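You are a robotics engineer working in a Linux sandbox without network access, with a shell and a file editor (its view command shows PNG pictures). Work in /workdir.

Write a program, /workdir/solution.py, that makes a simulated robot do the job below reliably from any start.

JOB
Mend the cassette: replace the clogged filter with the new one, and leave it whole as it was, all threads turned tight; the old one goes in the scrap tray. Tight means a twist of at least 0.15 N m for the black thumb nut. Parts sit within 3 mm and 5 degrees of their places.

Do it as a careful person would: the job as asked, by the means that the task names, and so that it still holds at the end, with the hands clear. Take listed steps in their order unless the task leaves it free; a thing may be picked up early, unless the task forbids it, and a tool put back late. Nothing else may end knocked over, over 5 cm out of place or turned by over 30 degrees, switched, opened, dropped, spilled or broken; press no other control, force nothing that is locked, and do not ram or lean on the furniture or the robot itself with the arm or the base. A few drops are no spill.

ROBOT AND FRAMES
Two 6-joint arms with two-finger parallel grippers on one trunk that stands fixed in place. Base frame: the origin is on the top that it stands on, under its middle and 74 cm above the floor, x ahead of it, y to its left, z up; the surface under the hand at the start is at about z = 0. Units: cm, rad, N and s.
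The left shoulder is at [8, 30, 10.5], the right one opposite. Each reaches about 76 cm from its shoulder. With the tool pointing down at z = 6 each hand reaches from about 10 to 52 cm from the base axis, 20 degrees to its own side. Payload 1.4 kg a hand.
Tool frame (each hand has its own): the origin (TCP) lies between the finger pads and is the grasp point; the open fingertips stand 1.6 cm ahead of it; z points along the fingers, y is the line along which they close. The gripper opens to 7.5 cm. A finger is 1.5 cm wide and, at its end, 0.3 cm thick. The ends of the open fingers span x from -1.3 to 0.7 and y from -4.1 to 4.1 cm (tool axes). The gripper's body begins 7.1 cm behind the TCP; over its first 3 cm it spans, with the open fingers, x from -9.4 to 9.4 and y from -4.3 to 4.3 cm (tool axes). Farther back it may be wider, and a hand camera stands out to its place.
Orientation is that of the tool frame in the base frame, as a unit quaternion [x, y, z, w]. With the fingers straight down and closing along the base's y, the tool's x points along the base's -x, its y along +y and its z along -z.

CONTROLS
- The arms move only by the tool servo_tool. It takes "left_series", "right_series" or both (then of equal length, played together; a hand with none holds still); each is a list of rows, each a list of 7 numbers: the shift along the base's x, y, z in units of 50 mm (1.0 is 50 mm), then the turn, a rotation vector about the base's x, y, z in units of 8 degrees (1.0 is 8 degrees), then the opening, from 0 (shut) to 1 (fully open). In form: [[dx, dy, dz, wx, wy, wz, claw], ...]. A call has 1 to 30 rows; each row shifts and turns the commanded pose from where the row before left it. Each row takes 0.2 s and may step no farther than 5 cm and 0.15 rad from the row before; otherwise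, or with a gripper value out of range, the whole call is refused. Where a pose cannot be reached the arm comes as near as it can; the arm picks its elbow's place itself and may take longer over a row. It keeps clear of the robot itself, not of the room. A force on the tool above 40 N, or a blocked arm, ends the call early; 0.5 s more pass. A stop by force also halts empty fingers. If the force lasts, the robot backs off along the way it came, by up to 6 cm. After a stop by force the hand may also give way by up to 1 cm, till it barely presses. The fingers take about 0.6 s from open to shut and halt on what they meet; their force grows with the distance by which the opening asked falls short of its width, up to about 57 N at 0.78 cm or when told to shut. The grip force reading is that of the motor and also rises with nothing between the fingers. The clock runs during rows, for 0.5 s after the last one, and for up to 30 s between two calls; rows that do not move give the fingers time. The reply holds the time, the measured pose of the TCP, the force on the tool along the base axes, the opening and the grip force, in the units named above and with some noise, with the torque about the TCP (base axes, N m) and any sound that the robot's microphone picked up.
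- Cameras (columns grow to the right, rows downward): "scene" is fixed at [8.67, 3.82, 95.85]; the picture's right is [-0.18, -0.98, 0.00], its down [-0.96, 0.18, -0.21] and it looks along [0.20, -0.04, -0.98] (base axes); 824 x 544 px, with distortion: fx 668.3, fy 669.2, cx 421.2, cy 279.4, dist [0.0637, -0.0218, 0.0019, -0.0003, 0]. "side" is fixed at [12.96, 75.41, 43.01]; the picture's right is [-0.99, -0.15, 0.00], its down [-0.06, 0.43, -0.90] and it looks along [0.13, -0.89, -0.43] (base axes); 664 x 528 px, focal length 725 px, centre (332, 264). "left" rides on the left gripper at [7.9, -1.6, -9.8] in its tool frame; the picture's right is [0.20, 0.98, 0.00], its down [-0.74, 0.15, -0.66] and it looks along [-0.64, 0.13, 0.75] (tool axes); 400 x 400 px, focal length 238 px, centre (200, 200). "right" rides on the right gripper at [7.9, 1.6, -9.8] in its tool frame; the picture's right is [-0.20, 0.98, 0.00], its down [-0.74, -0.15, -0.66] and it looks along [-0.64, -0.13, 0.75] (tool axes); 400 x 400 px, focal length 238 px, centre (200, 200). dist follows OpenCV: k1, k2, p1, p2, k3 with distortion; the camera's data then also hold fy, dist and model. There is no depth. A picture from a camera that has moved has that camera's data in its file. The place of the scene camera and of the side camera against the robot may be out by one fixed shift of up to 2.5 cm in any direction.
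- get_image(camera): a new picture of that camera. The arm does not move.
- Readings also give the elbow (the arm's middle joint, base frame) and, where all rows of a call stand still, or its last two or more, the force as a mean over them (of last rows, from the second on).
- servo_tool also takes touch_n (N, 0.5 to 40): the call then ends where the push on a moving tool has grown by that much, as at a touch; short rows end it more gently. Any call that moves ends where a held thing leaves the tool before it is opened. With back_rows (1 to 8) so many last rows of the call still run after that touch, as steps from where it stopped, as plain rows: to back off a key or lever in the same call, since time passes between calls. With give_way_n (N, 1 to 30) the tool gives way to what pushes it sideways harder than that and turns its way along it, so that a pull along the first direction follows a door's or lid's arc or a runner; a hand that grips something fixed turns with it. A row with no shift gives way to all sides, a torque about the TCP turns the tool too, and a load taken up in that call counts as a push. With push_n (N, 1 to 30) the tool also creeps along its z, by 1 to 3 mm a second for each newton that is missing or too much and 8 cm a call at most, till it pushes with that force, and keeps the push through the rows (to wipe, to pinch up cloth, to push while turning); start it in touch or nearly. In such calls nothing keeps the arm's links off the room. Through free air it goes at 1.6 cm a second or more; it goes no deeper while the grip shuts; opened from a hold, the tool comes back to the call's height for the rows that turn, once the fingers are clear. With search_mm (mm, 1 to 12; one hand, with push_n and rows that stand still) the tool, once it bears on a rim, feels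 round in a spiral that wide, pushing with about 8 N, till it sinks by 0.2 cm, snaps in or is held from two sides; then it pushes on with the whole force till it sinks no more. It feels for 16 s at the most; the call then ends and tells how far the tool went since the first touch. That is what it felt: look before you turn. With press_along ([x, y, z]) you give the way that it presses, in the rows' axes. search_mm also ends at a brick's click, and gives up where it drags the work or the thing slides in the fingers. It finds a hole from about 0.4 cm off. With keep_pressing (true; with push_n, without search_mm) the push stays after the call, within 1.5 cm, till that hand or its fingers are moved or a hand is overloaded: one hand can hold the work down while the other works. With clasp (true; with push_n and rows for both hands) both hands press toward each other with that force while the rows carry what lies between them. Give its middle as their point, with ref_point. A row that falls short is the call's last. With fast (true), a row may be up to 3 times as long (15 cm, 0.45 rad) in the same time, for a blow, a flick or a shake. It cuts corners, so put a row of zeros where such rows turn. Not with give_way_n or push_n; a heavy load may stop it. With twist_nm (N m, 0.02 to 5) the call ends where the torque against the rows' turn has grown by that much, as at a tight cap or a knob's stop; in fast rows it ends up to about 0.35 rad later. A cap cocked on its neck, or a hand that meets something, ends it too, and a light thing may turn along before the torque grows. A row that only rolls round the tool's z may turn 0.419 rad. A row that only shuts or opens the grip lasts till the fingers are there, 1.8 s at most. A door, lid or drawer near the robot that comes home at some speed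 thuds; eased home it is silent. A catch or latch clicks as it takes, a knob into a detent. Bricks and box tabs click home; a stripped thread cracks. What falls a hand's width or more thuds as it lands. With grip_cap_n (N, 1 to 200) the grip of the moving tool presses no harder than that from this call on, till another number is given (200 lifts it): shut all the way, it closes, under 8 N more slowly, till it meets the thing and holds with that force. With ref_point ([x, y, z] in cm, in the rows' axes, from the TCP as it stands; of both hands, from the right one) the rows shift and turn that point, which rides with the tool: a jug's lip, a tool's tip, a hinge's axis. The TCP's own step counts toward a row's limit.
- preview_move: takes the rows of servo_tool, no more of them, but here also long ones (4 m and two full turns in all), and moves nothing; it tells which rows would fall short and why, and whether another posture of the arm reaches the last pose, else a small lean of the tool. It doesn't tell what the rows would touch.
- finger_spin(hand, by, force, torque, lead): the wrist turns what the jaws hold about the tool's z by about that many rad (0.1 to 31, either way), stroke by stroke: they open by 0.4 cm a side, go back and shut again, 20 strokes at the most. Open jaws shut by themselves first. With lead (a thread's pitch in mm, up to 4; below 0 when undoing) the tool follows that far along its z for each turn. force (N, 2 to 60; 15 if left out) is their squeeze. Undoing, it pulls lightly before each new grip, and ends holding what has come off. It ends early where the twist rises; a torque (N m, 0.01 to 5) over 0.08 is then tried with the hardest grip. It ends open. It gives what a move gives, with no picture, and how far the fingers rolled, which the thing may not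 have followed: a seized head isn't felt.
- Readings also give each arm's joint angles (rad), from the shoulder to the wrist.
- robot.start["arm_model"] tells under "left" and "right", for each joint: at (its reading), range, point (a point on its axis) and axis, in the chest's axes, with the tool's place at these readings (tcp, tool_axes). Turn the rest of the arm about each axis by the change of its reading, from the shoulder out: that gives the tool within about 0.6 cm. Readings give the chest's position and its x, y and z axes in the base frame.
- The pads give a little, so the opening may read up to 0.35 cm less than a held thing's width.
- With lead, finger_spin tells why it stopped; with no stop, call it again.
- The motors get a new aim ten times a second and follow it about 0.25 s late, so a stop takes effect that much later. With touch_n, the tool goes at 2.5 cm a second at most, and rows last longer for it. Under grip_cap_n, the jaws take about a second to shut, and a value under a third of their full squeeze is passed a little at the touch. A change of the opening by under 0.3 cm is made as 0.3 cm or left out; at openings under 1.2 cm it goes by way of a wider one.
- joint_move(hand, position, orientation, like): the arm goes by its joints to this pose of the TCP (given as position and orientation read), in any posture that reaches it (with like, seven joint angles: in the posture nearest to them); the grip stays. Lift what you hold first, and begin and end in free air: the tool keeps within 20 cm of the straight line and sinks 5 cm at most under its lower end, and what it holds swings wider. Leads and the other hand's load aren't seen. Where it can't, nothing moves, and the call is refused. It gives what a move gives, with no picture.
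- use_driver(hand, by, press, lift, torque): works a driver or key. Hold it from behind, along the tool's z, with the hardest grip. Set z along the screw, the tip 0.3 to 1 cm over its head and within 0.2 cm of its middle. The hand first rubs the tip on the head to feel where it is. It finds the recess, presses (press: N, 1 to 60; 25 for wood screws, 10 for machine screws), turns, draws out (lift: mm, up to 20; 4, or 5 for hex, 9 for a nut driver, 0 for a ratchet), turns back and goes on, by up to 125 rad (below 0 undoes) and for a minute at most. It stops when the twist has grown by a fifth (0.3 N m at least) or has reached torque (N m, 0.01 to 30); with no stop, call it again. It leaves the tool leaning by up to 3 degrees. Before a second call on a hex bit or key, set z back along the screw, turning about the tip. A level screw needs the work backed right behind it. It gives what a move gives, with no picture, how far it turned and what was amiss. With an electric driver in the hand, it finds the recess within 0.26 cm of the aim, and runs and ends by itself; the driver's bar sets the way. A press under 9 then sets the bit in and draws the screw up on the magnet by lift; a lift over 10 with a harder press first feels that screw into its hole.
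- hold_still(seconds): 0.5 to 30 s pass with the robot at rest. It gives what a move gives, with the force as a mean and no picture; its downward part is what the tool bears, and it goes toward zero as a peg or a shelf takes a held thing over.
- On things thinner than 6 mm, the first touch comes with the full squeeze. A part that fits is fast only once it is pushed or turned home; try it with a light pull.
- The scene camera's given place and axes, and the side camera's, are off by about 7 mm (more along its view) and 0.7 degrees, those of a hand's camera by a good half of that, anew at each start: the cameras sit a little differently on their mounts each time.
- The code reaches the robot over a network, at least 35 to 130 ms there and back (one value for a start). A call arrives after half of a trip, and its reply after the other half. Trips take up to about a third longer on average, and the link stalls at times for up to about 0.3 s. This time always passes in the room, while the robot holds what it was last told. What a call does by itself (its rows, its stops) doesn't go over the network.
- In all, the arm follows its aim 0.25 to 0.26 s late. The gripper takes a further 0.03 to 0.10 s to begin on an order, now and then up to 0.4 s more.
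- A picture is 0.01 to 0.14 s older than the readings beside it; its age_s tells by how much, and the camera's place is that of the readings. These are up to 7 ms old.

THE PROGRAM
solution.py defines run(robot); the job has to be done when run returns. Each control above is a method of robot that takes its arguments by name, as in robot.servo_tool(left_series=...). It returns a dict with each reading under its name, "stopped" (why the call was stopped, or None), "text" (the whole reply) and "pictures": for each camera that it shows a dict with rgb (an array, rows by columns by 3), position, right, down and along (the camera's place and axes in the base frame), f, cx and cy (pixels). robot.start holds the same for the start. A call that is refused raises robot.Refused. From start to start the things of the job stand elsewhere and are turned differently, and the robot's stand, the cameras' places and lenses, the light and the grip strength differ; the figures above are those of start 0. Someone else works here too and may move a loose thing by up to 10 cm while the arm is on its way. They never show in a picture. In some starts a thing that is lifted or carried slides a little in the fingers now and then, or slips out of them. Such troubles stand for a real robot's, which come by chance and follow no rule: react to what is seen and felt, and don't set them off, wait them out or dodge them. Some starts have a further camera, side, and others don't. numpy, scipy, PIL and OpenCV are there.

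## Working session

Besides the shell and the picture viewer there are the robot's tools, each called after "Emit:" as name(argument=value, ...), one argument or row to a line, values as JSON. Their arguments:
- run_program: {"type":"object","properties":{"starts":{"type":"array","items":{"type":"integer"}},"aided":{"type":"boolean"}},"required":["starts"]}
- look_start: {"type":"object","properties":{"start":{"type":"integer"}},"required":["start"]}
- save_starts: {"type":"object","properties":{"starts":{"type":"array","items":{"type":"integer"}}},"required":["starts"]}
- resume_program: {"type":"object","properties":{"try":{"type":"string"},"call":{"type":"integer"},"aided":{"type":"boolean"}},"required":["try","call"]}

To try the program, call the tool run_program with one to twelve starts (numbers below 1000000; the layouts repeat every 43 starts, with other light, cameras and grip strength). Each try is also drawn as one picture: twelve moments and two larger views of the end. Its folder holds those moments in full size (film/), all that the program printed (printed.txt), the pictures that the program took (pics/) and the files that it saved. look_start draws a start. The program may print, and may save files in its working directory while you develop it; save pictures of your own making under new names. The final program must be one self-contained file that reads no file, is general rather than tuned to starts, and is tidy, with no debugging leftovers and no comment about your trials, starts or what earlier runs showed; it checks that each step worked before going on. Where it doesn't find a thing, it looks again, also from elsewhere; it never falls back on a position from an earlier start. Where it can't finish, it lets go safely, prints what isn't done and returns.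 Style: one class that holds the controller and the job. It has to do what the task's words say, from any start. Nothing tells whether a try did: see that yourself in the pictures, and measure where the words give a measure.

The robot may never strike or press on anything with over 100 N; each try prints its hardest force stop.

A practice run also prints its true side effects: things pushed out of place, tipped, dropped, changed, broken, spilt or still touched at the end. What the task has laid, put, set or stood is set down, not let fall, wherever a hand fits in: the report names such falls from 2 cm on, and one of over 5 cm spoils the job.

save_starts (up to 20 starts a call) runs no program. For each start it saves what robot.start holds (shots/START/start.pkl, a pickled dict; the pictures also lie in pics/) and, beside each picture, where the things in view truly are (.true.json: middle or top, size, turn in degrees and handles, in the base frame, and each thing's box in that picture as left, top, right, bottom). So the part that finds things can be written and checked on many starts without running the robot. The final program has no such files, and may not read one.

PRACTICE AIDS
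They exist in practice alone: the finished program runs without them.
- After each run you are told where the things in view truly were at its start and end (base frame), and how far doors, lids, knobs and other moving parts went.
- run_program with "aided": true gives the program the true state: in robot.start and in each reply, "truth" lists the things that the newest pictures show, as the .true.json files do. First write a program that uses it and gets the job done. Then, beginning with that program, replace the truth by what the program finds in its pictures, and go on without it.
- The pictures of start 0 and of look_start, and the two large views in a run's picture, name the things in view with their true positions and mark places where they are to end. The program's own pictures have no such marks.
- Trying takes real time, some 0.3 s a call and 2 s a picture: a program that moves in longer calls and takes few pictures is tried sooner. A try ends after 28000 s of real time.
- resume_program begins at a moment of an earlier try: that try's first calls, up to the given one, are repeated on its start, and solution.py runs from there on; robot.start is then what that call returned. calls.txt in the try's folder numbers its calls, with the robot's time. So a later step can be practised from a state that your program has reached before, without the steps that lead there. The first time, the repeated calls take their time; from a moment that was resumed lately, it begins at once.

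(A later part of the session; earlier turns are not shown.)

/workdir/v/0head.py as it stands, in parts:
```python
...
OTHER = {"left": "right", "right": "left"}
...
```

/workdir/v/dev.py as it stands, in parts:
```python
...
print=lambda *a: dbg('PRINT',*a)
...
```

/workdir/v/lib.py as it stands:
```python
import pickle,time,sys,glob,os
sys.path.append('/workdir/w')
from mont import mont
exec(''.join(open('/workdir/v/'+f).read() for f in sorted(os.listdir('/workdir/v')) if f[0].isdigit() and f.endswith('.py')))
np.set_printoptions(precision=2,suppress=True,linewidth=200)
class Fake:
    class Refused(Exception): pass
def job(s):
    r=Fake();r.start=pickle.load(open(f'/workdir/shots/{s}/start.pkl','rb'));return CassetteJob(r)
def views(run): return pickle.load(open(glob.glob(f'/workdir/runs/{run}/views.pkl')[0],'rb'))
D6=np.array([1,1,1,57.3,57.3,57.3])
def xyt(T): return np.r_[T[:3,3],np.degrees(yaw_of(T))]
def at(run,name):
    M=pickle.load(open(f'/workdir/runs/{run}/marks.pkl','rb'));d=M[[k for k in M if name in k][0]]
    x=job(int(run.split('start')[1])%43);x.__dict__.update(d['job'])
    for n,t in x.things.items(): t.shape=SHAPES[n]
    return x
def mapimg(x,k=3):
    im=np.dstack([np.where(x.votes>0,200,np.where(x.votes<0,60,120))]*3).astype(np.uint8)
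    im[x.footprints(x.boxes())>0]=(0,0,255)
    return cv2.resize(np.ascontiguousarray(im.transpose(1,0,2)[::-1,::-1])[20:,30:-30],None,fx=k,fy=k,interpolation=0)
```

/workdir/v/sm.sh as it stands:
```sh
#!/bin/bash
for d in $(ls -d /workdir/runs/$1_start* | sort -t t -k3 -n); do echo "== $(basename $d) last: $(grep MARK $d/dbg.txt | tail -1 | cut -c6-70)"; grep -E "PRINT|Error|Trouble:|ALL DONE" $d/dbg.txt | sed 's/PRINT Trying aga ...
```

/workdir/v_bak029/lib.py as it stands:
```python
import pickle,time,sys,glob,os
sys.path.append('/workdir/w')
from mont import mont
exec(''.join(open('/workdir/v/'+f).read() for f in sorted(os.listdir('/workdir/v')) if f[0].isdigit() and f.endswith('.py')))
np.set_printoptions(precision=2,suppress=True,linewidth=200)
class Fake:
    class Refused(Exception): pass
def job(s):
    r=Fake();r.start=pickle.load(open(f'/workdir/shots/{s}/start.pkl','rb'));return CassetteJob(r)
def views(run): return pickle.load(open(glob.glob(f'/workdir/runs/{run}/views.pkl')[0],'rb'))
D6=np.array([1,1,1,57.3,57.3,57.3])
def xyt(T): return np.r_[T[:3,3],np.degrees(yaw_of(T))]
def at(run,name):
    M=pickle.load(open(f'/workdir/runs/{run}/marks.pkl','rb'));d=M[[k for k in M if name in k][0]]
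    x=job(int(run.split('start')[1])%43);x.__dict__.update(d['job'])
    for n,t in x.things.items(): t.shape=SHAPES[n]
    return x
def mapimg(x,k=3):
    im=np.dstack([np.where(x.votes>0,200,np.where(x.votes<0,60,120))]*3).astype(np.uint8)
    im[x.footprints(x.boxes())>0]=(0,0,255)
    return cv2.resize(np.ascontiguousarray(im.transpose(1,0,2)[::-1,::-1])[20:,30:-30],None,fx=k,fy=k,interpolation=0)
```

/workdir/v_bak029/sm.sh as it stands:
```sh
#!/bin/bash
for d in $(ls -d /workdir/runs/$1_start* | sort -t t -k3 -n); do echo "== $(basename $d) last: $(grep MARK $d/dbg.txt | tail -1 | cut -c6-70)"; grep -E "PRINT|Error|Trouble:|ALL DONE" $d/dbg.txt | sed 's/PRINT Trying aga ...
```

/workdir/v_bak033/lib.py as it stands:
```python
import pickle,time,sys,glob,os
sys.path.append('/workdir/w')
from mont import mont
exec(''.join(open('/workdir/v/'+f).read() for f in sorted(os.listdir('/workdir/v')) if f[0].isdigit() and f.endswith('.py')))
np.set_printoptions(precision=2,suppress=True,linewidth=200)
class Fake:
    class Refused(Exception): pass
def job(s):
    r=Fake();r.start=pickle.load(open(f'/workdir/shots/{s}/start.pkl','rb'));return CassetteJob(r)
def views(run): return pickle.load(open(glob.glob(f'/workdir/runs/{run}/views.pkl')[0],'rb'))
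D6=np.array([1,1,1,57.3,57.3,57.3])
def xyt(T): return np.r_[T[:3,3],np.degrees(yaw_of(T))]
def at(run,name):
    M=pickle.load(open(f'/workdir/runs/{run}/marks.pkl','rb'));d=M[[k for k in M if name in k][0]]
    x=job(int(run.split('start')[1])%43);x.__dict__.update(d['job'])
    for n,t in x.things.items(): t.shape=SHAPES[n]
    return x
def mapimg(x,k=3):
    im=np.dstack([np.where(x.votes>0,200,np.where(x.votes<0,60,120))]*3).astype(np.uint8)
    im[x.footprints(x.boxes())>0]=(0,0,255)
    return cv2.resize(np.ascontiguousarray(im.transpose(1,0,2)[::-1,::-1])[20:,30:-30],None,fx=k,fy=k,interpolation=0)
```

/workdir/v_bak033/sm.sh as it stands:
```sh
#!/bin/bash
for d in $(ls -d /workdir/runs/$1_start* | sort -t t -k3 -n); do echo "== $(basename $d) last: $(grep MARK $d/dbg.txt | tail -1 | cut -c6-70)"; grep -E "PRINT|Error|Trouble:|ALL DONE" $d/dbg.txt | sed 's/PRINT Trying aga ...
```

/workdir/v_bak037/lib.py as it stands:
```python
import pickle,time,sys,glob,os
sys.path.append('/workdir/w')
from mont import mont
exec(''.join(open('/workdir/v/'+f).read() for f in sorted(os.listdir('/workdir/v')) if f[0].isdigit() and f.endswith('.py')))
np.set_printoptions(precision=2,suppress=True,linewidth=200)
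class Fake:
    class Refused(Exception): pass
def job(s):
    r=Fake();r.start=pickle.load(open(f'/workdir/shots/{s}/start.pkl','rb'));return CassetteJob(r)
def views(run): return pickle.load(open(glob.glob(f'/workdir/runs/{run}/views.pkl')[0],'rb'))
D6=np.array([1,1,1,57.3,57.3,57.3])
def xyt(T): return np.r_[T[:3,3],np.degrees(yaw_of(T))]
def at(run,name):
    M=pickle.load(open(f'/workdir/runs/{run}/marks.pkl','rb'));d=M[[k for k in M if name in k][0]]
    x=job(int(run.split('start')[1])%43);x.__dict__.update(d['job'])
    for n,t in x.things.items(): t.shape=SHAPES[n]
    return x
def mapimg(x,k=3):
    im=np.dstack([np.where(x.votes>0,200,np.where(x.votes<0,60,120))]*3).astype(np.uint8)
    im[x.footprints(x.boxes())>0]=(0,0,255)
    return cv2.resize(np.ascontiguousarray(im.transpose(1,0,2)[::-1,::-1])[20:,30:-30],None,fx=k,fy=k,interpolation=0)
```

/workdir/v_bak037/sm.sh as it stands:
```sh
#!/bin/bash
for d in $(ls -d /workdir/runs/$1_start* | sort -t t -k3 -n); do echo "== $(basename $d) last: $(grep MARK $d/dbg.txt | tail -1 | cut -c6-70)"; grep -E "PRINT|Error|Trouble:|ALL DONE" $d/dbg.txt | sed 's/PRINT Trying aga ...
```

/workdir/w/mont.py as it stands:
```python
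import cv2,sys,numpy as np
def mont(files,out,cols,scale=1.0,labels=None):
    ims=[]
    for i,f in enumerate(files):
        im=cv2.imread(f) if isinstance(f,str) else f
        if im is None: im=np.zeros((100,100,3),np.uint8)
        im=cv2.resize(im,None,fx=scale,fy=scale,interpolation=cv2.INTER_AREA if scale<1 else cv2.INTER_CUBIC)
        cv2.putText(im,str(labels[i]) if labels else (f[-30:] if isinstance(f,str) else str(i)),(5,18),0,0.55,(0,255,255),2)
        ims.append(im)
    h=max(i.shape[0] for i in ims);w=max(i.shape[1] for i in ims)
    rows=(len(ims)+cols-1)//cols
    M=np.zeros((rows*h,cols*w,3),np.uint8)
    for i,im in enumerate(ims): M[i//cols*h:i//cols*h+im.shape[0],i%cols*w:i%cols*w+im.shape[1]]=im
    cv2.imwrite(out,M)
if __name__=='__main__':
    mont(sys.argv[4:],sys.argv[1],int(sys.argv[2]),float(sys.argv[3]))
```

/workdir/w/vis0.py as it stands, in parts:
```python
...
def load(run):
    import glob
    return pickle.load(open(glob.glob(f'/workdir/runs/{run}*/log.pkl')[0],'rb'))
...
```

```bash
cd /workdir/v; ./sm.sh 038 150 12; grep -H '!!' ../runs/038*/dbg.txt | grep -v "torque grew" | cut -c9-220 | head -30
```

```text
== 038_start50 last: put the cassette back in its place call 750 t 1452.10 cpu 43.43 0
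      1 ALL DONE
== 038_start61 last: put the cassette back in its place call 692 t 1358.50 cpu 34.60 0
      1 ALL DONE
== 038_start66 last: put the cassette back in its place call 858 t 1671.80 cpu 52.39 0
      1 a place is out of the right hand's reach.
      1 the grille slipped out of the right hand.
      1 ALL DONE
== 038_start69 last: put the cassette back in its place call 921 t 1884.30 cpu 52.13 0
      1 the right hand did not arrive (it lags behind).
      1 the right hand did not arrive (stopped in row 2 (right hand): the force on the tool passed its limit at 40 N (the readings are from after the stop); 
      1 something is in the way of the right hand.
      1 the screen did not go home.
      2 the right nut did not go home.
      1 ALL DONE
== 038_start70 last: put the cassette back in its place call 731 t 1430.80 cpu 36.87 0
      1 ALL DONE
== 038_start78 last: put the cassette back in its place call 716 t 1484.80 cpu 36.67 0
      1 ALL DONE
== 038_start79 last: put the cassette back in its place call 707 t 1360.20 cpu 36.41 0
      1 ALL DONE
== 038_start81 last: put the cassette back in its place call 784 t 1581.20 cpu 38.50 0
      1 the grille slipped out of the left hand.
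      1 ALL DONE
== 038_start82 last: put the cassette back in its place call 703 t 1355.80 cpu 35.21 0
      1 ALL DONE
== 038_start83 last: put the cassette back in its place call 708 t 1384.10 cpu 36.91 0
      1 ALL DONE
== 038_start84 last: bring the cassette between the hands call 114 t 226.10 cpu 19.17 
      1 the left nut slipped out of the left hand.
      1 something is in the way of the left hand.
      2 the place meant for the left nut is not free.
      2 something is in the way of the left hand.
      1 <run_path>.Trouble: the place meant for the left nut is not free
== 038_start85 last: put the cassette back in its place call 776 t 1539.20 cpu 45.89 0
      1 the left nut did not go home.
      1 ALL DONE
038_start66/dbg.txt:   !! 506 954.70 {'stopped': 'stopped in row 8 (right hand): the held thing left the tool; the commanded pose is now the measured one'}
038_start69/dbg.txt:   !! 431 871.60 {'stopped': 'stopped in row 2 (right hand): the force on the tool passed its limit at 40 N (the readings are from after the stop); the commanded pose is now the measured one'}
038_start81/dbg.txt:   !! 303 603.20 {'stopped': 'stopped in row 4 (left hand): the held thing left the tool; the commanded pose is now the measured one'}
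038_start84/dbg.txt:   !! 196 386.10 {'stopped': 'stopped in row 10 (left hand): the held thing left the tool; the commanded pose is now the measured one'}
038_start84/dbg.txt:   !! 200 392.60 {'stopped': 'stopped in row 4 (left hand): the held thing left the tool; the commanded pose is now the measured one'}
038_start84/dbg.txt:   !! 205 402.90 {'stopped': 'stopped in row 6 (left hand): the held thing left the tool; the commanded pose is now the measured one'}
```

View /workdir/runs/038_start84/film.png

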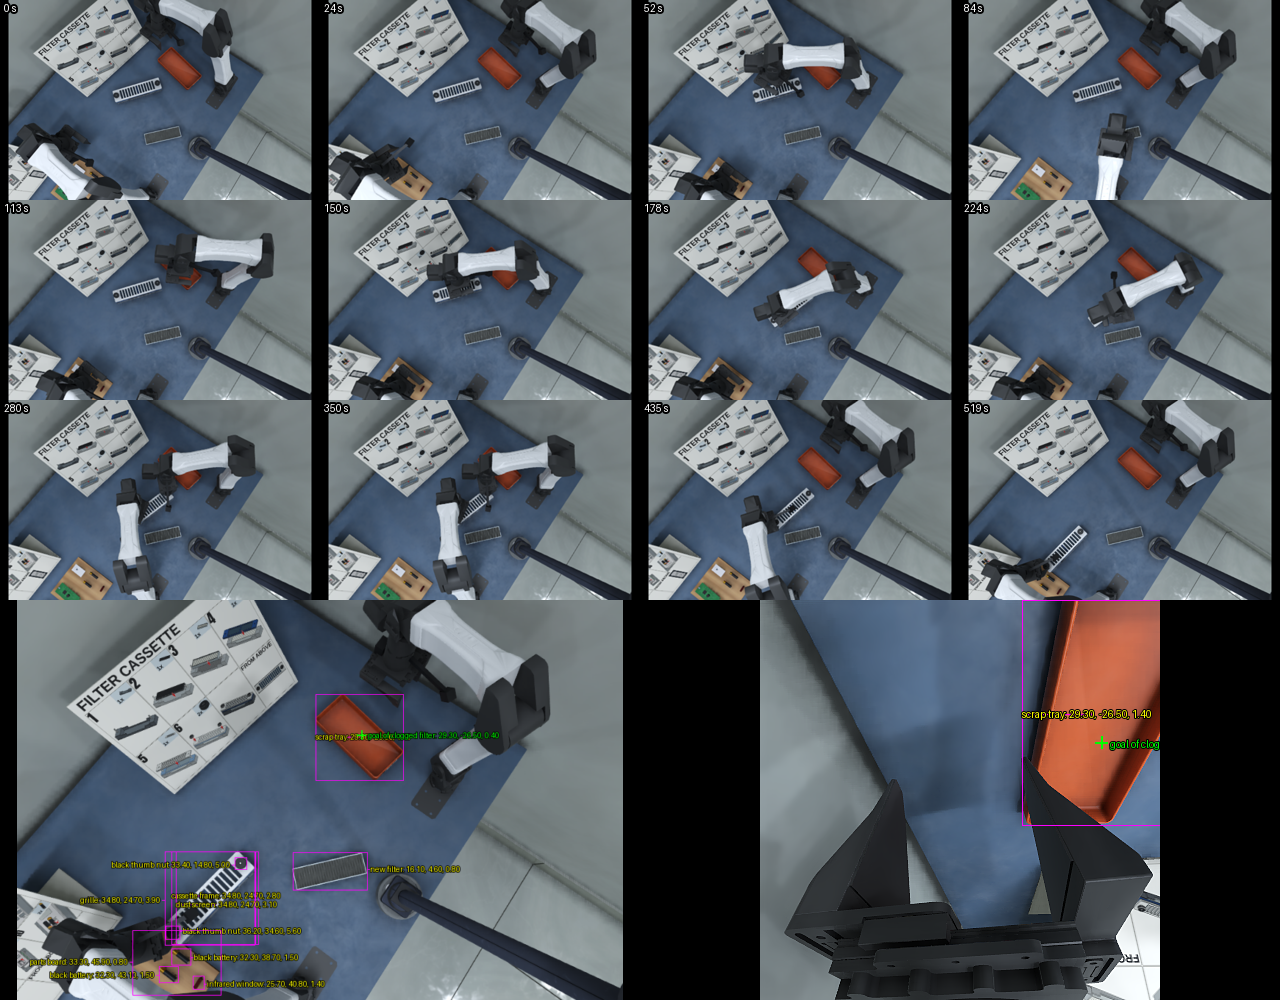

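```bash
cd /workdir/v; awk '/MARK bring/{f=1} f' ../runs/038_start84/dbg.txt | cut -c1-200 | head -110
```

```text
MARK bring the cassette between the hands call 114 t 226.10 cpu 19.17 01:59:26
unscrew left @ 114 226.10
 clamp right @ 114 226.10
     learn 45 shown 0.57 share 0.97 u 4 [ 0.09 -0.09  0.07  0.02 -0.02 -0.05]
  recognise view grille -> 0.01
  grasp right [ 25.58 -11.61   6.15 137.27] 2.60 10 @ 118 237.90
   settle right [ 25.58 -11.61   7.65 137.27] 0.20 -> 0.14
   descend right [ 25.58 -11.61   6.15 137.27] 0.40 -> 0.06
   settle right [ 25.58 -11.61   6.15 137.27] 0.15 -> 0.13
    learn 46 shown 0.59 share 0.98 u 1 [-0.11  0.02 -0.04  0.05 -0.05 -0.31]
 recognise view grille -> 0.14
 grasp left [ 30.96   7.56   6.15 166.66] 2.60 200 @ 127 255.10
  settle left [ 30.96   7.56   7.65 166.66] 0.20 -> 0.06
  descend left [ 30.96   7.56   6.15 166.66] 0.40 -> 0.02
  settle left [ 30.96   7.56   6.15 166.66] 0.15 -> 0.14
 stroke_range left -> [-0.61  2.03]
   !! 196 386.10 {'stopped': 'stopped in row 10 (left hand): the held thing left the tool; the commanded pose is now the measured one'}
   !! 200 392.60 {'stopped': 'stopped in row 4 (left hand): the held thing left the tool; the commanded pose is now the measured one'}
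 settle left [ 30.96   7.56   6.77 166.69] 0.10 -> 0.08
   !! 205 402.90 {'stopped': 'stopped in row 6 (left hand): the held thing left the tool; the commanded pose is now the measured one'}
PRINT Trying again: the left nut slipped out of the left hand.
find left nut @ 213 414.00
 locate left left nut 2 @ 213 414.00
     learn 47 shown 1.00 share 1.00 u 0 [-0.01 -0.01  0.05 -0.02 -0.03 -0.  ]
  recognise view left nut -> 4.99
     learn 48 shown 1.00 share 1.00 u 5 [-0.   -0.06  0.32 -0.06 -0.08 10.43]
  recognise view left nut -> 0.30
     learn 49 shown 1.00 share 1.00 u 1 [ 0.08  0.   -0.13 -0.   -0.02 -2.52]
  recognise view left nut -> 0.15
park left nut .. @ 220 423.90
 parking_place grille -> [ 37.    15.     0.   134.17]
 parking_place grille -> [35.   -8.    0.   74.17]
 parking_place left nut .. .. 1.20 .. -> [38.   28.    0.   -5.76]
 take left nut .. .. @ 220 423.90
     learn 50 shown 1.00 share 1.00 u 0 [ 0.02  0.01 -0.03 -0.01 -0.01 -0.39]
  recognise view left nut -> 0.03
  grasp left [  29.35    7.64    6.61 -126.17] 2.60 20 @ 223 427.40
   settle left [  29.35    7.64    8.11 -126.17] 0.20 -> 0.19
   descend left [  29.35    7.64    6.61 -126.17] 0.40 -> 0.07
   settle left [  29.35    7.64    6.61 -126.17] 0.15 -> 0.08
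    grasp 51 [-0.02 -0.03 -0.    0.02  0.02 -0.  ]
   grasp 52 [-0.01 -0.    0.    0.02 -0.02  0.  ]
 set_down left [38.   28.    0.   -5.76] @ 234 446.50
    grasp 53 [-0.02 -0.03  0.    0.02  0.    0.  ]
PRINT Trying again: something is in the way of the left hand.
park left nut .. @ 241 458.90
 parking_place grille -> [ 36.    15.     0.   146.17]
 parking_place grille -> [37.   -7.    0.   74.17]
 parking_place left nut .. .. 1.20 .. -> [24.   29.    0.   -5.43]
 take left nut .. .. @ 241 458.90
   grasp 54 [ 0.06  0.15  0.   -0.   -0.03  0.  ]
PRINT Trying again: the place meant for the left nut is not free.
park left nut .. @ 247 467.20
 parking_place grille -> [37.   21.    0.   26.17]
 parking_place grille -> [37.   -7.    0.   74.17]
 parking_place left nut .. .. 1.20 .. -> [20.  19.   0.  -5.8]
 take left nut .. .. @ 247 467.20
   grasp 55 [-0.01  0.01  0.    0.01 -0.01  0.  ]
PRINT Trying again: the place meant for the left nut is not free.
park left nut .. @ 253 475.60
 parking_place grille -> [ 38.    14.     0.   110.17]
 parking_place grille -> [ 26.   -38.     0.    -9.83]
 parking_place left nut .. .. 1.20 .. -> [38.   30.    0.   -5.63]
 take left nut .. .. @ 253 475.60
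   grasp 56 [-0.   -0.01  0.    0.02 -0.01 -0.  ]
 set_down left [38.   30.    0.   -5.63] @ 257 481.60
    grasp 57 [-0.    0.    0.    0.02 -0.01 -0.  ]
PRINT Trying again: something is in the way of the left hand.
park left nut .. @ 266 495.20
 parking_place grille -> [ 38.    14.     0.   110.17]
 parking_place grille -> [ 26.   -38.     0.    -9.83]
 parking_place left nut .. .. 1.20 .. -> [38.   30.    0.   -5.71]
 take left nut .. .. @ 266 495.20
   grasp 58 [ 0.04  0.09  0.    0.02 -0.02  0.  ]
 set_down left [38.   30.    0.   -5.71] @ 270 499.90
    grasp 59 [ 0.    0.02  0.    0.02 -0.02  0.  ]
PRINT Trying again: something is in the way of the left hand.
park left nut .. @ 279 513.80
 parking_place grille -> [ 38.    14.     0.   110.17]
 parking_place grille -> [ 26.   -38.     0.    -9.83]
 parking_place left nut .. .. 1.20 .. -> [38.   30.    0.   -5.74]
 take left nut .. .. @ 279 513.80
   grasp 60 [0. 0. 0. 0. 0. 0.]
Traceback (most recent call last):
  File "solution.py", line 1634, in run
    try: exp(x)
         ~~~^^^
  File "solution.py", line 1641, in exp
    x.persist(step,*a);x.tr('frame','screen','grille','nut','filter');x.mark(name);x.save()
    ~~~~~~~~~^^^^^^^^^
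  File "solution.py", line 1030, in persist
    return step(*arguments)
  File "solution.py", line 1405, in take_off_nut
    self.park(self.things[hand + " nut"], [hand])
    ~~~~~~~~~^^^^^^^^^^^^^^^^^^^^^^^^^^^^^^^^^^^^
  File "solution.py", line 1625, in f
    try: r=getattr(CassetteJob,name)(s,*a,**k)
           ~~~~~~~~~~~~~~~~~~~~~~~~~^^^^^^^^^^
  File "solution.py", line 1169, in park
    raise Trouble(f"the place meant for the {thing.name} is not free")
<run_path>.Trouble: the place meant for the left nut is not free
```

```bash
cd /workdir/v; cat t21.py; python3 t21.py 038_start84 140 210 left | cut -c1-190
```

```text
from lib import *
run=sys.argv[1];C=pickle.load(open(f'/workdir/runs/{run}/calls.pkl','rb'));h=sys.argv[4]
for i in range(int(sys.argv[2]),int(sys.argv[3])):
    n,k,o=C[i]
    r=np.array(k.get(h+'_series',[[0]*7]))
    print(i+1,n,len(r),r[:,:3].sum(0)*5,o.get('time_s'),o.get(h+'_position'),o.get(h+'_joint angles'),o.get(h+'_contact_force'))
141 servo_tool 2 [0. 0. 0.] 277.6 [31.56, 6.19, 6.35] [0.637, 0.206, 0.0, 1.845, 1.035, 1.583, 1.913] [2.5, -1.7, 0.6]
142 servo_tool 7 [ 0.15  0.01 -0.07] 279.6 [31.48, 6.47, 6.31] [0.819, 0.412, 0.0, 1.569, 1.122, 1.587, -0.545] [5.0, -4.7, 0.7]
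143 servo_tool 2 [0. 0. 0.] 281.5 [31.48, 6.43, 6.35] [0.82, 0.41, 0.0, 1.569, 1.121, 1.588, -0.548] [2.3, -2.5, -0.2]
144 servo_tool 10 [-0.15 -0.01  0.12] 284.1 [31.48, 6.24, 6.47] [0.639, 0.206, 0.0, 1.841, 1.045, 1.585, 1.916] [7.8, -3.9, 0.2]
145 servo_tool 2 [0. 0. 0.] 285.3 [31.48, 6.26, 6.46] [0.639, 0.206, 0.0, 1.843, 1.044, 1.585, 1.918] [4.7, -2.5, 0.4]
146 servo_tool 7 [ 0.16  0.01 -0.08] 287.4 [31.63, 6.31, 6.44] [0.819, 0.408, 0.0, 1.567, 1.117, 1.587, -0.548] [7.4, -6.3, 0.6]
147 servo_tool 2 [0. 0. 0.] 289.4 [31.56, 6.3, 6.4] [0.82, 0.408, 0.0, 1.567, 1.117, 1.585, -0.546] [3.1, -1.6, 0.6]
148 servo_tool 10 [-0.15 -0.01  0.12] 292.0 [31.52, 6.35, 6.52] [0.637, 0.202, 0.0, 1.843, 1.045, 1.587, 1.916] [8.8, -5.3, 0.6]
149 servo_tool 2 [0. 0. 0.] 293.3 [31.49, 6.36, 6.5] [0.637, 0.202, 0.0, 1.843, 1.045, 1.587, 1.916] [3.1, -0.5, -1.1]
150 servo_tool 7 [ 0.15  0.01 -0.07] 295.3 [31.65, 6.4, 6.31] [0.817, 0.414, 0.0, 1.566, 1.121, 1.588, -0.545] [5.2, -3.4, 1.2]
151 servo_tool 2 [0. 0. 0.] 297.1 [31.47, 6.36, 6.42] [0.82, 0.407, 0.0, 1.571, 1.117, 1.585, -0.546] [2.5, -1.4, 0.0]
152 servo_tool 10 [-0.15 -0.01  0.11] 299.8 [31.47, 6.41, 6.51] [0.635, 0.206, 0.0, 1.838, 1.052, 1.587, 1.909] [2.3, -0.2, -1.0]
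153 servo_tool 2 [0. 0. 0.] 301.0 [31.36, 6.42, 6.59] [0.637, 0.199, 0.0, 1.845, 1.049, 1.588, 1.915] [2.0, -0.2, -0.7]
154 servo_tool 7 [ 0.15  0.01 -0.07] 303.1 [31.62, 6.41, 6.47] [0.817, 0.414, 0.0, 1.56, 1.126, 1.588, -0.543] [0.4, 0.2, -1.1]
155 servo_tool 2 [0. 0. 0.] 304.9 [31.58, 6.46, 6.59] [0.819, 0.407, 0.0, 1.564, 1.126, 1.585, -0.55] [0.1, -0.2, -0.1]
156 servo_tool 10 [-0.15 -0.01  0.11] 307.5 [31.41, 6.25, 6.7] [0.639, 0.204, 0.0, 1.833, 1.056, 1.583, 1.911] [2.2, -1.1, 0.2]
157 servo_tool 2 [0. 0. 0.] 308.7 [31.43, 6.26, 6.69] [0.639, 0.204, 0.0, 1.834, 1.054, 1.585, 1.913] [3.6, -1.6, -0.4]
158 servo_tool 7 [ 0.15  0.01 -0.07] 310.7 [31.55, 6.47, 6.38] [0.819, 0.414, 0.0, 1.564, 1.126, 1.588, -0.543] [3.7, -2.3, -0.4]
159 servo_tool 2 [0. 0. 0.] 312.4 [31.53, 6.38, 6.56] [0.82, 0.408, 0.0, 1.566, 1.124, 1.587, -0.548] [-1.1, 0.7, -0.4]
160 servo_tool 10 [-0.15 -0.01  0.11] 315.0 [31.44, 6.37, 6.63] [0.637, 0.202, 0.0, 1.838, 1.052, 1.587, 1.913] [8.3, -4.5, 0.5]
161 servo_tool 2 [0. 0. 0.] 316.2 [31.43, 6.36, 6.62] [0.637, 0.202, 0.0, 1.838, 1.054, 1.587, 1.915] [2.4, -1.0, -0.7]
162 servo_tool 7 [ 0.15  0.01 -0.07] 318.3 [31.63, 6.32, 6.46] [0.819, 0.415, 0.0, 1.557, 1.127, 1.585, -0.546] [6.4, -5.5, 0.1]
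163 servo_tool 2 [0. 0. 0.] 320.1 [31.51, 6.34, 6.49] [0.82, 0.408, 0.0, 1.567, 1.122, 1.585, -0.546] [4.2, -3.2, -0.4]
164 servo_tool 10 [-0.15 -0.01  0.12] 322.8 [31.46, 6.38, 6.58] [0.635, 0.204, 0.0, 1.838, 1.052, 1.585, 1.909] [4.2, -2.9, -1.2]
165 servo_tool 2 [0. 0. 0.] 324.0 [31.41, 6.4, 6.68] [0.635, 0.199, 0.0, 1.841, 1.052, 1.587, 1.911] [1.7, -1.4, 0.1]
166 servo_tool 7 [ 0.15  0.01 -0.08] 326.0 [31.59, 6.53, 6.59] [0.817, 0.41, 0.0, 1.56, 1.131, 1.587, -0.548] [3.1, -1.2, 0.4]
167 servo_tool 2 [0. 0. 0.] 327.8 [31.5, 6.46, 6.59] [0.82, 0.41, 0.0, 1.562, 1.131, 1.587, -0.548] [3.6, -3.6, 0.0]
168 servo_tool 10 [-0.15 -0.01  0.12] 330.5 [31.46, 6.27, 6.67] [0.635, 0.204, 0.0, 1.836, 1.051, 1.581, 1.906] [3.3, -0.8, -0.4]
169 servo_tool 2 [0. 0. 0.] 331.9 [31.44, 6.26, 6.67] [0.637, 0.202, 0.0, 1.836, 1.052, 1.585, 1.911] [4.6, -1.8, -0.9]
170 servo_tool 7 [ 0.15  0.01 -0.07] 333.9 [31.58, 6.26, 6.6] [0.82, 0.41, 0.0, 1.559, 1.126, 1.587, -0.545] [7.1, -6.2, 1.3]
171 servo_tool 2 [0. 0. 0.] 335.8 [31.54, 6.31, 6.62] [0.82, 0.407, 0.0, 1.562, 1.126, 1.585, -0.548] [1.8, -1.7, 0.3]
172 servo_tool 10 [-0.15 -0.01  0.11] 338.4 [31.46, 6.47, 6.71] [0.634, 0.204, 0.0, 1.833, 1.061, 1.588, 1.909] [4.2, -4.1, 1.7]
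173 servo_tool 2 [0. 0. 0.] 339.6 [31.41, 6.43, 6.73] [0.637, 0.202, 0.0, 1.833, 1.061, 1.588, 1.909] [5.1, -1.9, 0.9]
174 servo_tool 7 [ 0.15  0.01 -0.07] 341.7 [31.68, 6.4, 6.56] [0.817, 0.417, 0.0, 1.552, 1.133, 1.587, -0.545] [3.0, -2.6, -0.6]
175 servo_tool 2 [0. 0. 0.] 343.5 [31.52, 6.35, 6.68] [0.82, 0.408, 0.0, 1.559, 1.131, 1.585, -0.55] [4.6, -4.2, 0.6]
176 servo_tool 10 [-0.15 -0.01  0.11] 346.2 [31.41, 6.42, 6.78] [0.635, 0.202, 0.0, 1.831, 1.063, 1.587, 1.911] [7.1, -3.7, 1.1]
177 servo_tool 2 [0. 0. 0.] 347.5 [31.39, 6.42, 6.75] [0.635, 0.202, 0.0, 1.833, 1.063, 1.587, 1.913] [5.6, -3.5, 0.3]
178 servo_tool 7 [ 0.15  0.01 -0.07] 349.5 [31.57, 6.35, 6.6] [0.819, 0.417, 0.0, 1.55, 1.138, 1.587, -0.545] [4.2, -2.7, 0.4]
179 servo_tool 2 [0. 0. 0.] 351.4 [31.49, 6.36, 6.75] [0.82, 0.407, 0.0, 1.557, 1.134, 1.585, -0.548] [2.3, -0.2, -0.3]
180 servo_tool 10 [-0.15  0.    0.11] 354.0 [31.45, 6.36, 6.85] [0.635, 0.201, 0.0, 1.833, 1.061, 1.585, 1.911] [6.9, -4.6, 0.9]
181 servo_tool 2 [0. 0. 0.] 355.2 [31.44, 6.35, 6.83] [0.635, 0.201, 0.0, 1.831, 1.061, 1.585, 1.915] [2.2, -0.7, -0.6]
182 servo_tool 7 [ 0.15 -0.   -0.07] 357.3 [31.55, 6.47, 6.64] [0.817, 0.412, 0.0, 1.555, 1.136, 1.587, -0.545] [-0.1, 1.0, -1.5]
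183 servo_tool 2 [0. 0. 0.] 359.1 [31.5, 6.37, 6.68] [0.82, 0.412, 0.0, 1.555, 1.134, 1.587, -0.546] [4.5, -3.6, -0.3]
184 servo_tool 10 [-0.15  0.    0.11] 361.8 [31.43, 6.37, 6.82] [0.637, 0.206, 0.0, 1.826, 1.068, 1.587, 1.916] [6.9, -3.0, -0.4]
185 servo_tool 2 [0. 0. 0.] 363.1 [31.44, 6.39, 6.86] [0.635, 0.202, 0.0, 1.829, 1.066, 1.585, 1.915] [5.1, -3.0, 0.1]
186 servo_tool 7 [ 0.15 -0.   -0.07] 365.1 [31.55, 6.47, 6.78] [0.819, 0.408, 0.0, 1.555, 1.138, 1.587, -0.545] [5.7, -5.3, 1.4]
187 servo_tool 2 [0. 0. 0.] 366.9 [31.47, 6.46, 6.75] [0.819, 0.408, 0.0, 1.555, 1.14, 1.585, -0.55] [2.5, -1.4, -0.3]
188 servo_tool 10 [-0.15 -0.    0.12] 369.6 [31.38, 6.3, 6.86] [0.639, 0.199, 0.0, 1.831, 1.063, 1.587, 1.916] [7.0, -3.8, 0.4]
189 servo_tool 2 [0. 0. 0.] 370.8 [31.37, 6.32, 6.84] [0.639, 0.201, 0.0, 1.831, 1.065, 1.587, 1.918] [2.9, -0.8, -0.7]
190 servo_tool 7 [ 0.15  0.   -0.08] 372.8 [31.61, 6.37, 6.8] [0.819, 0.41, 0.0, 1.552, 1.136, 1.587, -0.543] [7.7, -8.4, 1.6]
191 servo_tool 2 [0. 0. 0.] 374.6 [31.5, 6.37, 6.79] [0.82, 0.408, 0.0, 1.555, 1.138, 1.585, -0.552] [2.1, -3.2, 0.6]
192 servo_tool 10 [-0.15 -0.    0.12] 377.3 [31.42, 6.45, 7.1] [0.632, 0.195, 0.0, 1.827, 1.07, 1.581, 1.915] [-0.2, 0.5, -0.4]
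193 servo_tool 2 [0. 0. 0.] 378.5 [31.4, 6.42, 7.1] [0.635, 0.195, 0.0, 1.827, 1.07, 1.583, 1.918] [4.2, -2.2, 1.0]
194 servo_tool 7 [ 0.15  0.   -0.07] 380.6 [31.51, 6.46, 6.81] [0.819, 0.408, 0.0, 1.553, 1.14, 1.587, -0.545] [5.7, -5.4, 1.5]
195 servo_tool 2 [0. 0. 0.] 382.4 [31.46, 6.44, 6.9] [0.82, 0.405, 0.0, 1.555, 1.14, 1.587, -0.552] [4.4, -2.8, 0.6]
196 servo_tool 10 [-0.15  0.    0.11] 386.1 [30.95, 8.32, 6.66] [0.625, 0.195, 0.0, 1.833, 1.126, 1.639, 1.908] [1.5, 0.0, -0.7]
197 servo_tool 2 [0. 0. 0.] 387.3 [31.02, 8.23, 6.7] [0.623, 0.195, 0.0, 1.833, 1.122, 1.635, 1.908] [-0.6, 0.3, -0.7]
198 servo_tool 5 [ 0.45 -1.93  0.08] 389.0 [31.57, 6.15, 7.03] [0.74, 0.45, 0.0, 1.484, 1.173, 1.574, 0.096] [-6.8, 6.9, -2.8]
199 servo_tool 2 [0. 0. 0.] 390.8 [31.47, 5.86, 7.03] [0.742, 0.452, 0.0, 1.482, 1.171, 1.56, 0.098] [-2.0, 0.1, -0.1]
200 servo_tool 7 [-0.01  0.05  0.49] 392.6 [32.05, 6.99, 6.86] [0.63, 0.351, 0.0, 1.628, 1.121, 1.599, 1.018] [-0.4, 0.6, 0.4]
201 servo_tool 2 [0. 0. 0.] 394.0 [32.05, 6.9, 6.88] [0.632, 0.351, 0.0, 1.628, 1.119, 1.599, 1.018] [1.2, -1.5, 0.3]
202 servo_tool 2 [-0.75 -0.61 -0.1 ] 395.2 [31.34, 6.47, 6.97] [0.7, 0.407, 0.0, 1.546, 1.143, 1.581, 0.442] [-5.5, 6.5, -3.2]
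203 servo_tool 8 [0.13 0.13 0.15] 397.4 [31.28, 6.48, 6.91] [0.702, 0.408, 0.0, 1.548, 1.143, 1.583, 0.443] [-3.1, 2.4, -1.1]
204 servo_tool 2 [0. 0. 0.] 400.6 [31.31, 6.15, 6.92] [0.705, 0.407, 0.0, 1.546, 1.134, 1.578, 0.445] [3.4, -2.1, 0.8]
205 servo_tool 6 [0.4  0.21 2.  ] 402.9 [31.57, 6.28, 8.18] [0.698, 0.407, 0.0, 1.496, 1.185, 1.581, 0.443] [0.6, -0.7, 0.3]
206 servo_tool 2 [0. 0. 0.] 404.1 [31.57, 6.28, 8.18] [0.698, 0.407, 0.0, 1.496, 1.185, 1.581, 0.443] [0.5, -1.2, 0.2]
207 servo_tool 6 [-0.08 -0.18  2.72] 406.0 [31.52, 6.17, 10.17] [0.702, 0.407, 0.0, 1.419, 1.267, 1.581, 0.443] [0.3, 0.7, -1.4]
208 servo_tool 3 [0.18 0.19 0.  ] 407.2 [31.63, 6.28, 10.2] [0.698, 0.405, 0.0, 1.419, 1.267, 1.581, 0.443] [-0.5, -0.4, -2.5]
209 servo_tool 2 [0. 0. 0.] 408.4 [31.72, 6.25, 10.44] [0.696, 0.407, 0.0, 1.408, 1.272, 1.581, 0.442] [-2.0, 1.1, -1.2]
210 servo_tool 1 [0 0 0] 409.7 [31.73, 6.25, 10.45] [0.696, 0.405, 0.0, 1.408, 1.272, 1.581, 0.442] [-2.2, -0.1, -2.5]
```

```bash
cd /workdir/v; cat > t50.py <<'EOF'
from lib import *
run=sys.argv[1];C=pickle.load(open(f'/workdir/runs/{run}/calls.pkl','rb'));h=sys.argv[4];k2=OTHER[h]
for i in range(int(sys.argv[2]),int(sys.argv[3])):
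    n,k,o=C[i]
    r=np.array(k.get(h+'_series',[[0]*7]))
    print(i+1,len(r),'%.2f'%r[-1,6],o.get(h+'_position'),'roll %.2f'%o.get(h+'_joint angles',[0]*7)[6],'gap',o.get(h+'_finger_gap'),o.get(h+'_finger_force'),'F',o.get(h+'_contact_force'),'T',o.get(h+'_wrist_torque'),'| other',o.get(k2+'_position'),o.get(k2+'_finger_gap'),o.get(k2+'_contact_force'),'STOP' if o.get('stopped') else '')
EOF
python3 t50.py 038_start84 126 146 left | cut -c1-200; echo ...; python3 t50.py 038_start84 186 208 left | cut -c1-200
```

```text
127 1 0.00 None roll 0.00 gap None None F None T None | other None None None 
128 2 0.53 [31.51, 6.5, 8.97] roll 0.45 gap 4.0 0.1 F [-2.6, 3.5, -1.6] T [-0.01, -0.11, -0.05] | other [26.04, -11.87, 6.03] 2.41 [-1.8, -2.0, -0.1] 
129 3 0.53 [31.48, 6.55, 8.33] roll 0.44 gap 4.0 0.0 F [0.7, 0.2, 3.0] T [0.04, 0.07, 0.04] | other [26.04, -11.87, 6.03] 2.41 [-2.2, -1.3, 1.2] 
130 8 0.53 [31.42, 6.44, 7.74] roll 0.44 gap 4.0 0.0 F [-2.9, 3.5, -2.1] T [-0.02, -0.03, 0.0] | other [26.04, -11.87, 6.03] 2.41 [-0.2, -1.5, 0.5] 
131 11 0.53 [31.47, 6.54, 6.3] roll 0.44 gap 4.0 0.0 F [1.1, -0.9, 0.5] T [0.03, 0.02, 0.01] | other [26.04, -11.87, 6.03] 2.41 [-1.6, -1.0, 0.2] 
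132 8 0.53 [31.4, 6.55, 6.18] roll 0.45 gap 4.0 0.0 F [1.7, -0.9, 0.3] T [0.0, 0.01, 0.04] | other [26.04, -11.86, 6.03] 2.41 [-0.8, -1.1, 1.2] 
133 2 0.00 [31.39, 6.52, 6.18] roll 0.45 gap 2.46 55.9 F [2.6, -2.4, 0.6] T [0.03, 0.06, 0.01] | other [26.05, -11.86, 6.03] 2.41 [-0.5, 0.3, -0.1] 
134 18 0.00 None roll 0.00 gap None None F None T None | other None None None 
135 11 0.00 None roll 0.00 gap None None F None T None | other None None None 
136 6 0.00 [31.53, 6.25, 6.44] roll 1.91 gap 2.46 55.9 F [7.0, -3.9, 0.2] T [0.11, -0.03, -0.14] | other [26.06, -11.85, 6.04] 2.39 [-1.0, 0.1, -0.6] 
137 2 0.56 [31.52, 6.27, 6.42] roll 1.91 gap 4.17 0.1 F [3.9, -2.6, 0.3] T [0.04, 0.0, -0.04] | other [26.06, -11.85, 6.03] 2.39 [-0.9, -1.4, -0.1] 
138 7 0.56 [31.7, 6.5, 6.28] roll -0.55 gap 4.17 0.0 F [6.9, -7.6, 0.7] T [0.1, 0.04, 0.11] | other [26.06, -11.85, 6.03] 2.39 [-1.1, 0.1, -0.3] 
139 2 0.00 [31.65, 6.51, 6.28] roll -0.55 gap 2.44 26.6 F [3.8, -2.6, 0.2] T [0.08, 0.13, 0.06] | other [26.06, -11.84, 6.03] 2.39 [-1.3, 0.1, 0.2] 
140 10 0.00 [31.54, 6.15, 6.37] roll 1.91 gap 2.42 25.5 F [8.2, -6.5, -0.2] T [0.14, 0.18, -0.08] | other [26.06, -11.84, 6.04] 2.38 [-1.0, -0.9, 0.7] 
141 2 0.56 [31.56, 6.19, 6.35] roll 1.91 gap 4.21 0.1 F [2.5, -1.7, 0.6] T [0.01, -0.03, -0.07] | other [26.06, -11.84, 6.04] 2.38 [-1.1, -1.1, 0.3] 
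142 7 0.56 [31.48, 6.47, 6.31] roll -0.55 gap 4.21 0.0 F [5.0, -4.7, 0.7] T [0.04, 0.06, 0.1] | other [26.06, -11.84, 6.04] 2.38 [-0.6, -0.6, -0.4] 
143 2 0.00 [31.48, 6.43, 6.35] roll -0.55 gap 2.44 27.2 F [2.3, -2.5, -0.2] T [0.11, 0.09, 0.09] | other [26.05, -11.85, 6.03] 2.38 [-1.2, -0.4, -0.2] 
144 10 0.00 [31.48, 6.24, 6.47] roll 1.92 gap 2.35 26.4 F [7.8, -3.9, 0.2] T [-0.07, 0.01, -0.16] | other [26.05, -11.85, 6.04] 2.38 [-0.3, -0.8, 0.0] 
145 2 0.56 [31.48, 6.26, 6.46] roll 1.92 gap 4.26 0.1 F [4.7, -2.5, 0.4] T [0.01, 0.03, -0.04] | other [26.05, -11.85, 6.04] 2.38 [-0.9, -1.5, 0.0] 
146 7 0.56 [31.63, 6.31, 6.44] roll -0.55 gap 4.26 0.0 F [7.4, -6.3, 0.6] T [0.11, -0.01, 0.1] | other [26.05, -11.85, 6.04] 2.38 [-1.6, 0.2, -0.4] 
...
187 2 0.00 [31.47, 6.46, 6.75] roll -0.55 gap 2.46 26.3 F [2.5, -1.4, -0.3] T [0.04, 0.04, 0.05] | other [26.15, -11.82, 6.04] 2.38 [0.2, 0.4, 0.5] 
188 10 0.00 [31.38, 6.3, 6.86] roll 1.92 gap 2.46 25.7 F [7.0, -3.8, 0.4] T [0.05, 0.05, -0.1] | other [26.15, -11.83, 6.04] 2.38 [-0.3, 0.9, -0.1] 
189 2 0.56 [31.37, 6.32, 6.84] roll 1.92 gap 4.16 0.1 F [2.9, -0.8, -0.7] T [0.0, -0.02, -0.08] | other [26.15, -11.83, 6.04] 2.38 [-0.1, -0.2, 0.4] 
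190 7 0.56 [31.61, 6.37, 6.8] roll -0.54 gap 4.16 0.1 F [7.7, -8.4, 1.6] T [0.09, 0.04, 0.1] | other [26.15, -11.83, 6.04] 2.38 [0.5, 1.0, -0.7] 
191 2 0.00 [31.5, 6.37, 6.79] roll -0.55 gap 2.37 26.3 F [2.1, -3.2, 0.6] T [0.05, 0.13, 0.01] | other [26.15, -11.83, 6.04] 2.38 [-0.5, -0.4, -0.1] 
192 10 0.00 [31.42, 6.45, 7.1] roll 1.92 gap 2.35 26.9 F [-0.2, 0.5, -0.4] T [0.07, -0.04, -0.09] | other [26.15, -11.83, 6.04] 2.38 [-0.4, -2.0, 0.3] 
193 2 0.56 [31.4, 6.42, 7.1] roll 1.92 gap 4.26 0.0 F [4.2, -2.2, 1.0] T [0.0, 0.05, -0.11] | other [26.15, -11.84, 6.04] 2.38 [0.3, -0.8, -0.9] 
194 7 0.56 [31.51, 6.46, 6.81] roll -0.55 gap 4.26 0.0 F [5.7, -5.4, 1.5] T [0.02, 0.01, 0.11] | other [26.15, -11.83, 6.04] 2.38 [-0.5, -0.2, -0.2] 
195 2 0.00 [31.46, 6.44, 6.9] roll -0.55 gap 2.49 27.7 F [4.4, -2.8, 0.6] T [0.03, 0.07, 0.0] | other [26.16, -11.83, 6.04] 2.38 [-0.3, -1.1, 0.0] 
196 10 0.00 [30.95, 8.32, 6.66] roll 1.91 gap 0.0 42.8 F [1.5, 0.0, -0.7] T [0.1, 0.02, 0.0] | other [25.93, -12.32, 6.02] 2.38 [-0.1, 0.2, 0.3] STOP
197 2 0.56 [31.02, 8.23, 6.7] roll 1.91 gap 4.2 0.0 F [-0.6, 0.3, -0.7] T [0.02, 0.03, -0.02] | other [25.94, -12.31, 6.02] 2.38 [0.1, -0.5, 0.5] 
198 5 0.56 [31.57, 6.15, 7.03] roll 0.10 gap 4.2 0.1 F [-6.8, 6.9, -2.8] T [0.0, -0.12, 0.09] | other [25.94, -12.31, 6.02] 2.38 [0.1, 0.3, -0.5] 
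199 2 0.00 [31.47, 5.86, 7.03] roll 0.10 gap 2.32 27.5 F [-2.0, 0.1, -0.1] T [-0.01, 0.04, 0.08] | other [26.07, -12.14, 6.03] 2.38 [0.3, -0.4, -0.2] 
200 7 0.00 [32.05, 6.99, 6.86] roll 1.02 gap 0.0 0.0 F [-0.4, 0.6, 0.4] T [-0.01, 0.02, 0.0] | other [25.95, -12.26, 5.99] 2.38 [-0.1, -0.7, 0.3] STOP
201 2 0.56 [32.05, 6.9, 6.88] roll 1.02 gap 4.19 0.0 F [1.2, -1.5, 0.3] T [0.04, 0.02, -0.02] | other [25.96, -12.27, 5.99] 2.38 [-0.7, -0.9, -0.3] 
202 2 0.56 [31.34, 6.47, 6.97] roll 0.44 gap 4.19 0.0 F [-5.5, 6.5, -3.2] T [-0.05, -0.09, 0.0] | other [25.96, -12.27, 5.99] 2.38 [0.2, -0.2, 0.2] 
203 8 0.56 [31.28, 6.48, 6.91] roll 0.44 gap 4.19 0.0 F [-3.1, 2.4, -1.1] T [0.0, -0.03, -0.01] | other [25.96, -12.27, 5.99] 2.38 [-0.9, -1.1, 0.1] 
204 2 0.00 [31.31, 6.15, 6.92] roll 0.45 gap 1.9 16.0 F [3.4, -2.1, 0.8] T [0.02, 0.15, -0.08] | other [26.0, -12.2, 5.99] 2.38 [-0.1, 0.5, 0.8] 
205 6 0.00 [31.57, 6.28, 8.18] roll 0.44 gap 0.01 0.1 F [0.6, -0.7, 0.3] T [-0.01, 0.02, -0.01] | other [26.0, -12.2, 5.99] 2.38 [0.3, 0.2, -0.6] STOP
206 2 0.53 [31.57, 6.28, 8.18] roll 0.44 gap 4.0 0.0 F [0.5, -1.2, 0.2] T [0.01, 0.0, 0.02] | other [26.0, -12.21, 5.99] 2.38 [-0.2, -0.2, 0.3] 
207 6 0.53 [31.52, 6.17, 10.17] roll 0.44 gap 4.0 0.0 F [0.3, 0.7, -1.4] T [-0.06, -0.04, -0.03] | other [26.0, -12.2, 5.99] 2.38 [0.7, -0.5, 0.1] 
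208 3 0.53 [31.63, 6.28, 10.2] roll 0.44 gap 4.0 0.0 F [-0.5, -0.4, -2.5] T [-0.08, -0.01, 0.0] | other [26.0, -12.2, 5.99] 2.38 [0.5, -0.7, 0.1] 
```

```bash
cd /workdir/v; python3 - <<'EOF'
from lib import *
V=views('038_start84')
for i in range(44,53):
    v=V[i];t=v['truth']
    print(i,v['n'],v['hand'],[(n['centre'],n['yaw'],n['tilt']) for n in t['nuts']],t['grille']['centre'],t['grille']['yaw'],t['grille']['tilt'])
import cv2
cv2.imwrite('a.png',np.hstack([V[i]['picture']['rgb'][...,::-1] for i in (46,47,49,51)]))
EOF
ls ../runs/038_start84/film; sed -n 1,3p ../runs/038_start84/printed.txt
```

```text
44 114 right [([31.6, 7.4, 5.0], -106.0, 0), ([26.0, -11.8, 5.0], -106.0, 0)] [28.8, -2.2, 3.9] -106.0 0
45 118 right [([31.6, 7.4, 5.0], -106.0, 0), ([26.0, -11.8, 5.0], -106.0, 0)] [28.8, -2.2, 3.9] -106.0 0
46 127 left [([31.6, 7.3, 5.0], -106.0, 0), ([26.0, -11.9, 5.0], -106.0, 0)] [28.8, -2.3, 3.9] -106.0 0
47 216 left [([30.0, 7.4, 5.6], -1.0, 0), ([25.9, -12.2, 5.0], -110.0, 0)] [28.0, -2.4, 3.9] -102.0 0
48 218 left [([30.0, 7.4, 5.6], -1.0, 0), ([25.9, -12.2, 5.0], -110.0, 0)] [28.0, -2.4, 3.9] -102.0 0
49 220 left [([30.0, 7.4, 5.6], -1.0, 0), ([25.9, -12.2, 5.0], -110.0, 0)] [28.0, -2.4, 3.9] -102.0 0
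50 223 left [([30.0, 7.4, 5.6], -1.0, 0), ([25.9, -12.2, 5.0], -110.0, 0)] [28.0, -2.4, 3.9] -102.0 0
51 232 left [([29.8, 7.5, 7.3], -2.0, 4), ([25.7, -11.9, 5.1], -111.0, 4)] [27.8, -2.1, 4.8] -102.0 5
52 234 left [([35.7, 33.6, 7.5], -3.0, 5), ([31.6, 14.1, 5.2], -111.0, 5)] [33.7, 24.0, 4.9] -102.0 5
00_0s.png
01_24s.png
02_52s.png
03_84s.png
04_113s.png
05_150s.png
06_178s.png
07_224s.png
08_280s.png
09_350s.png
10_435s.png
11_519s.png
```

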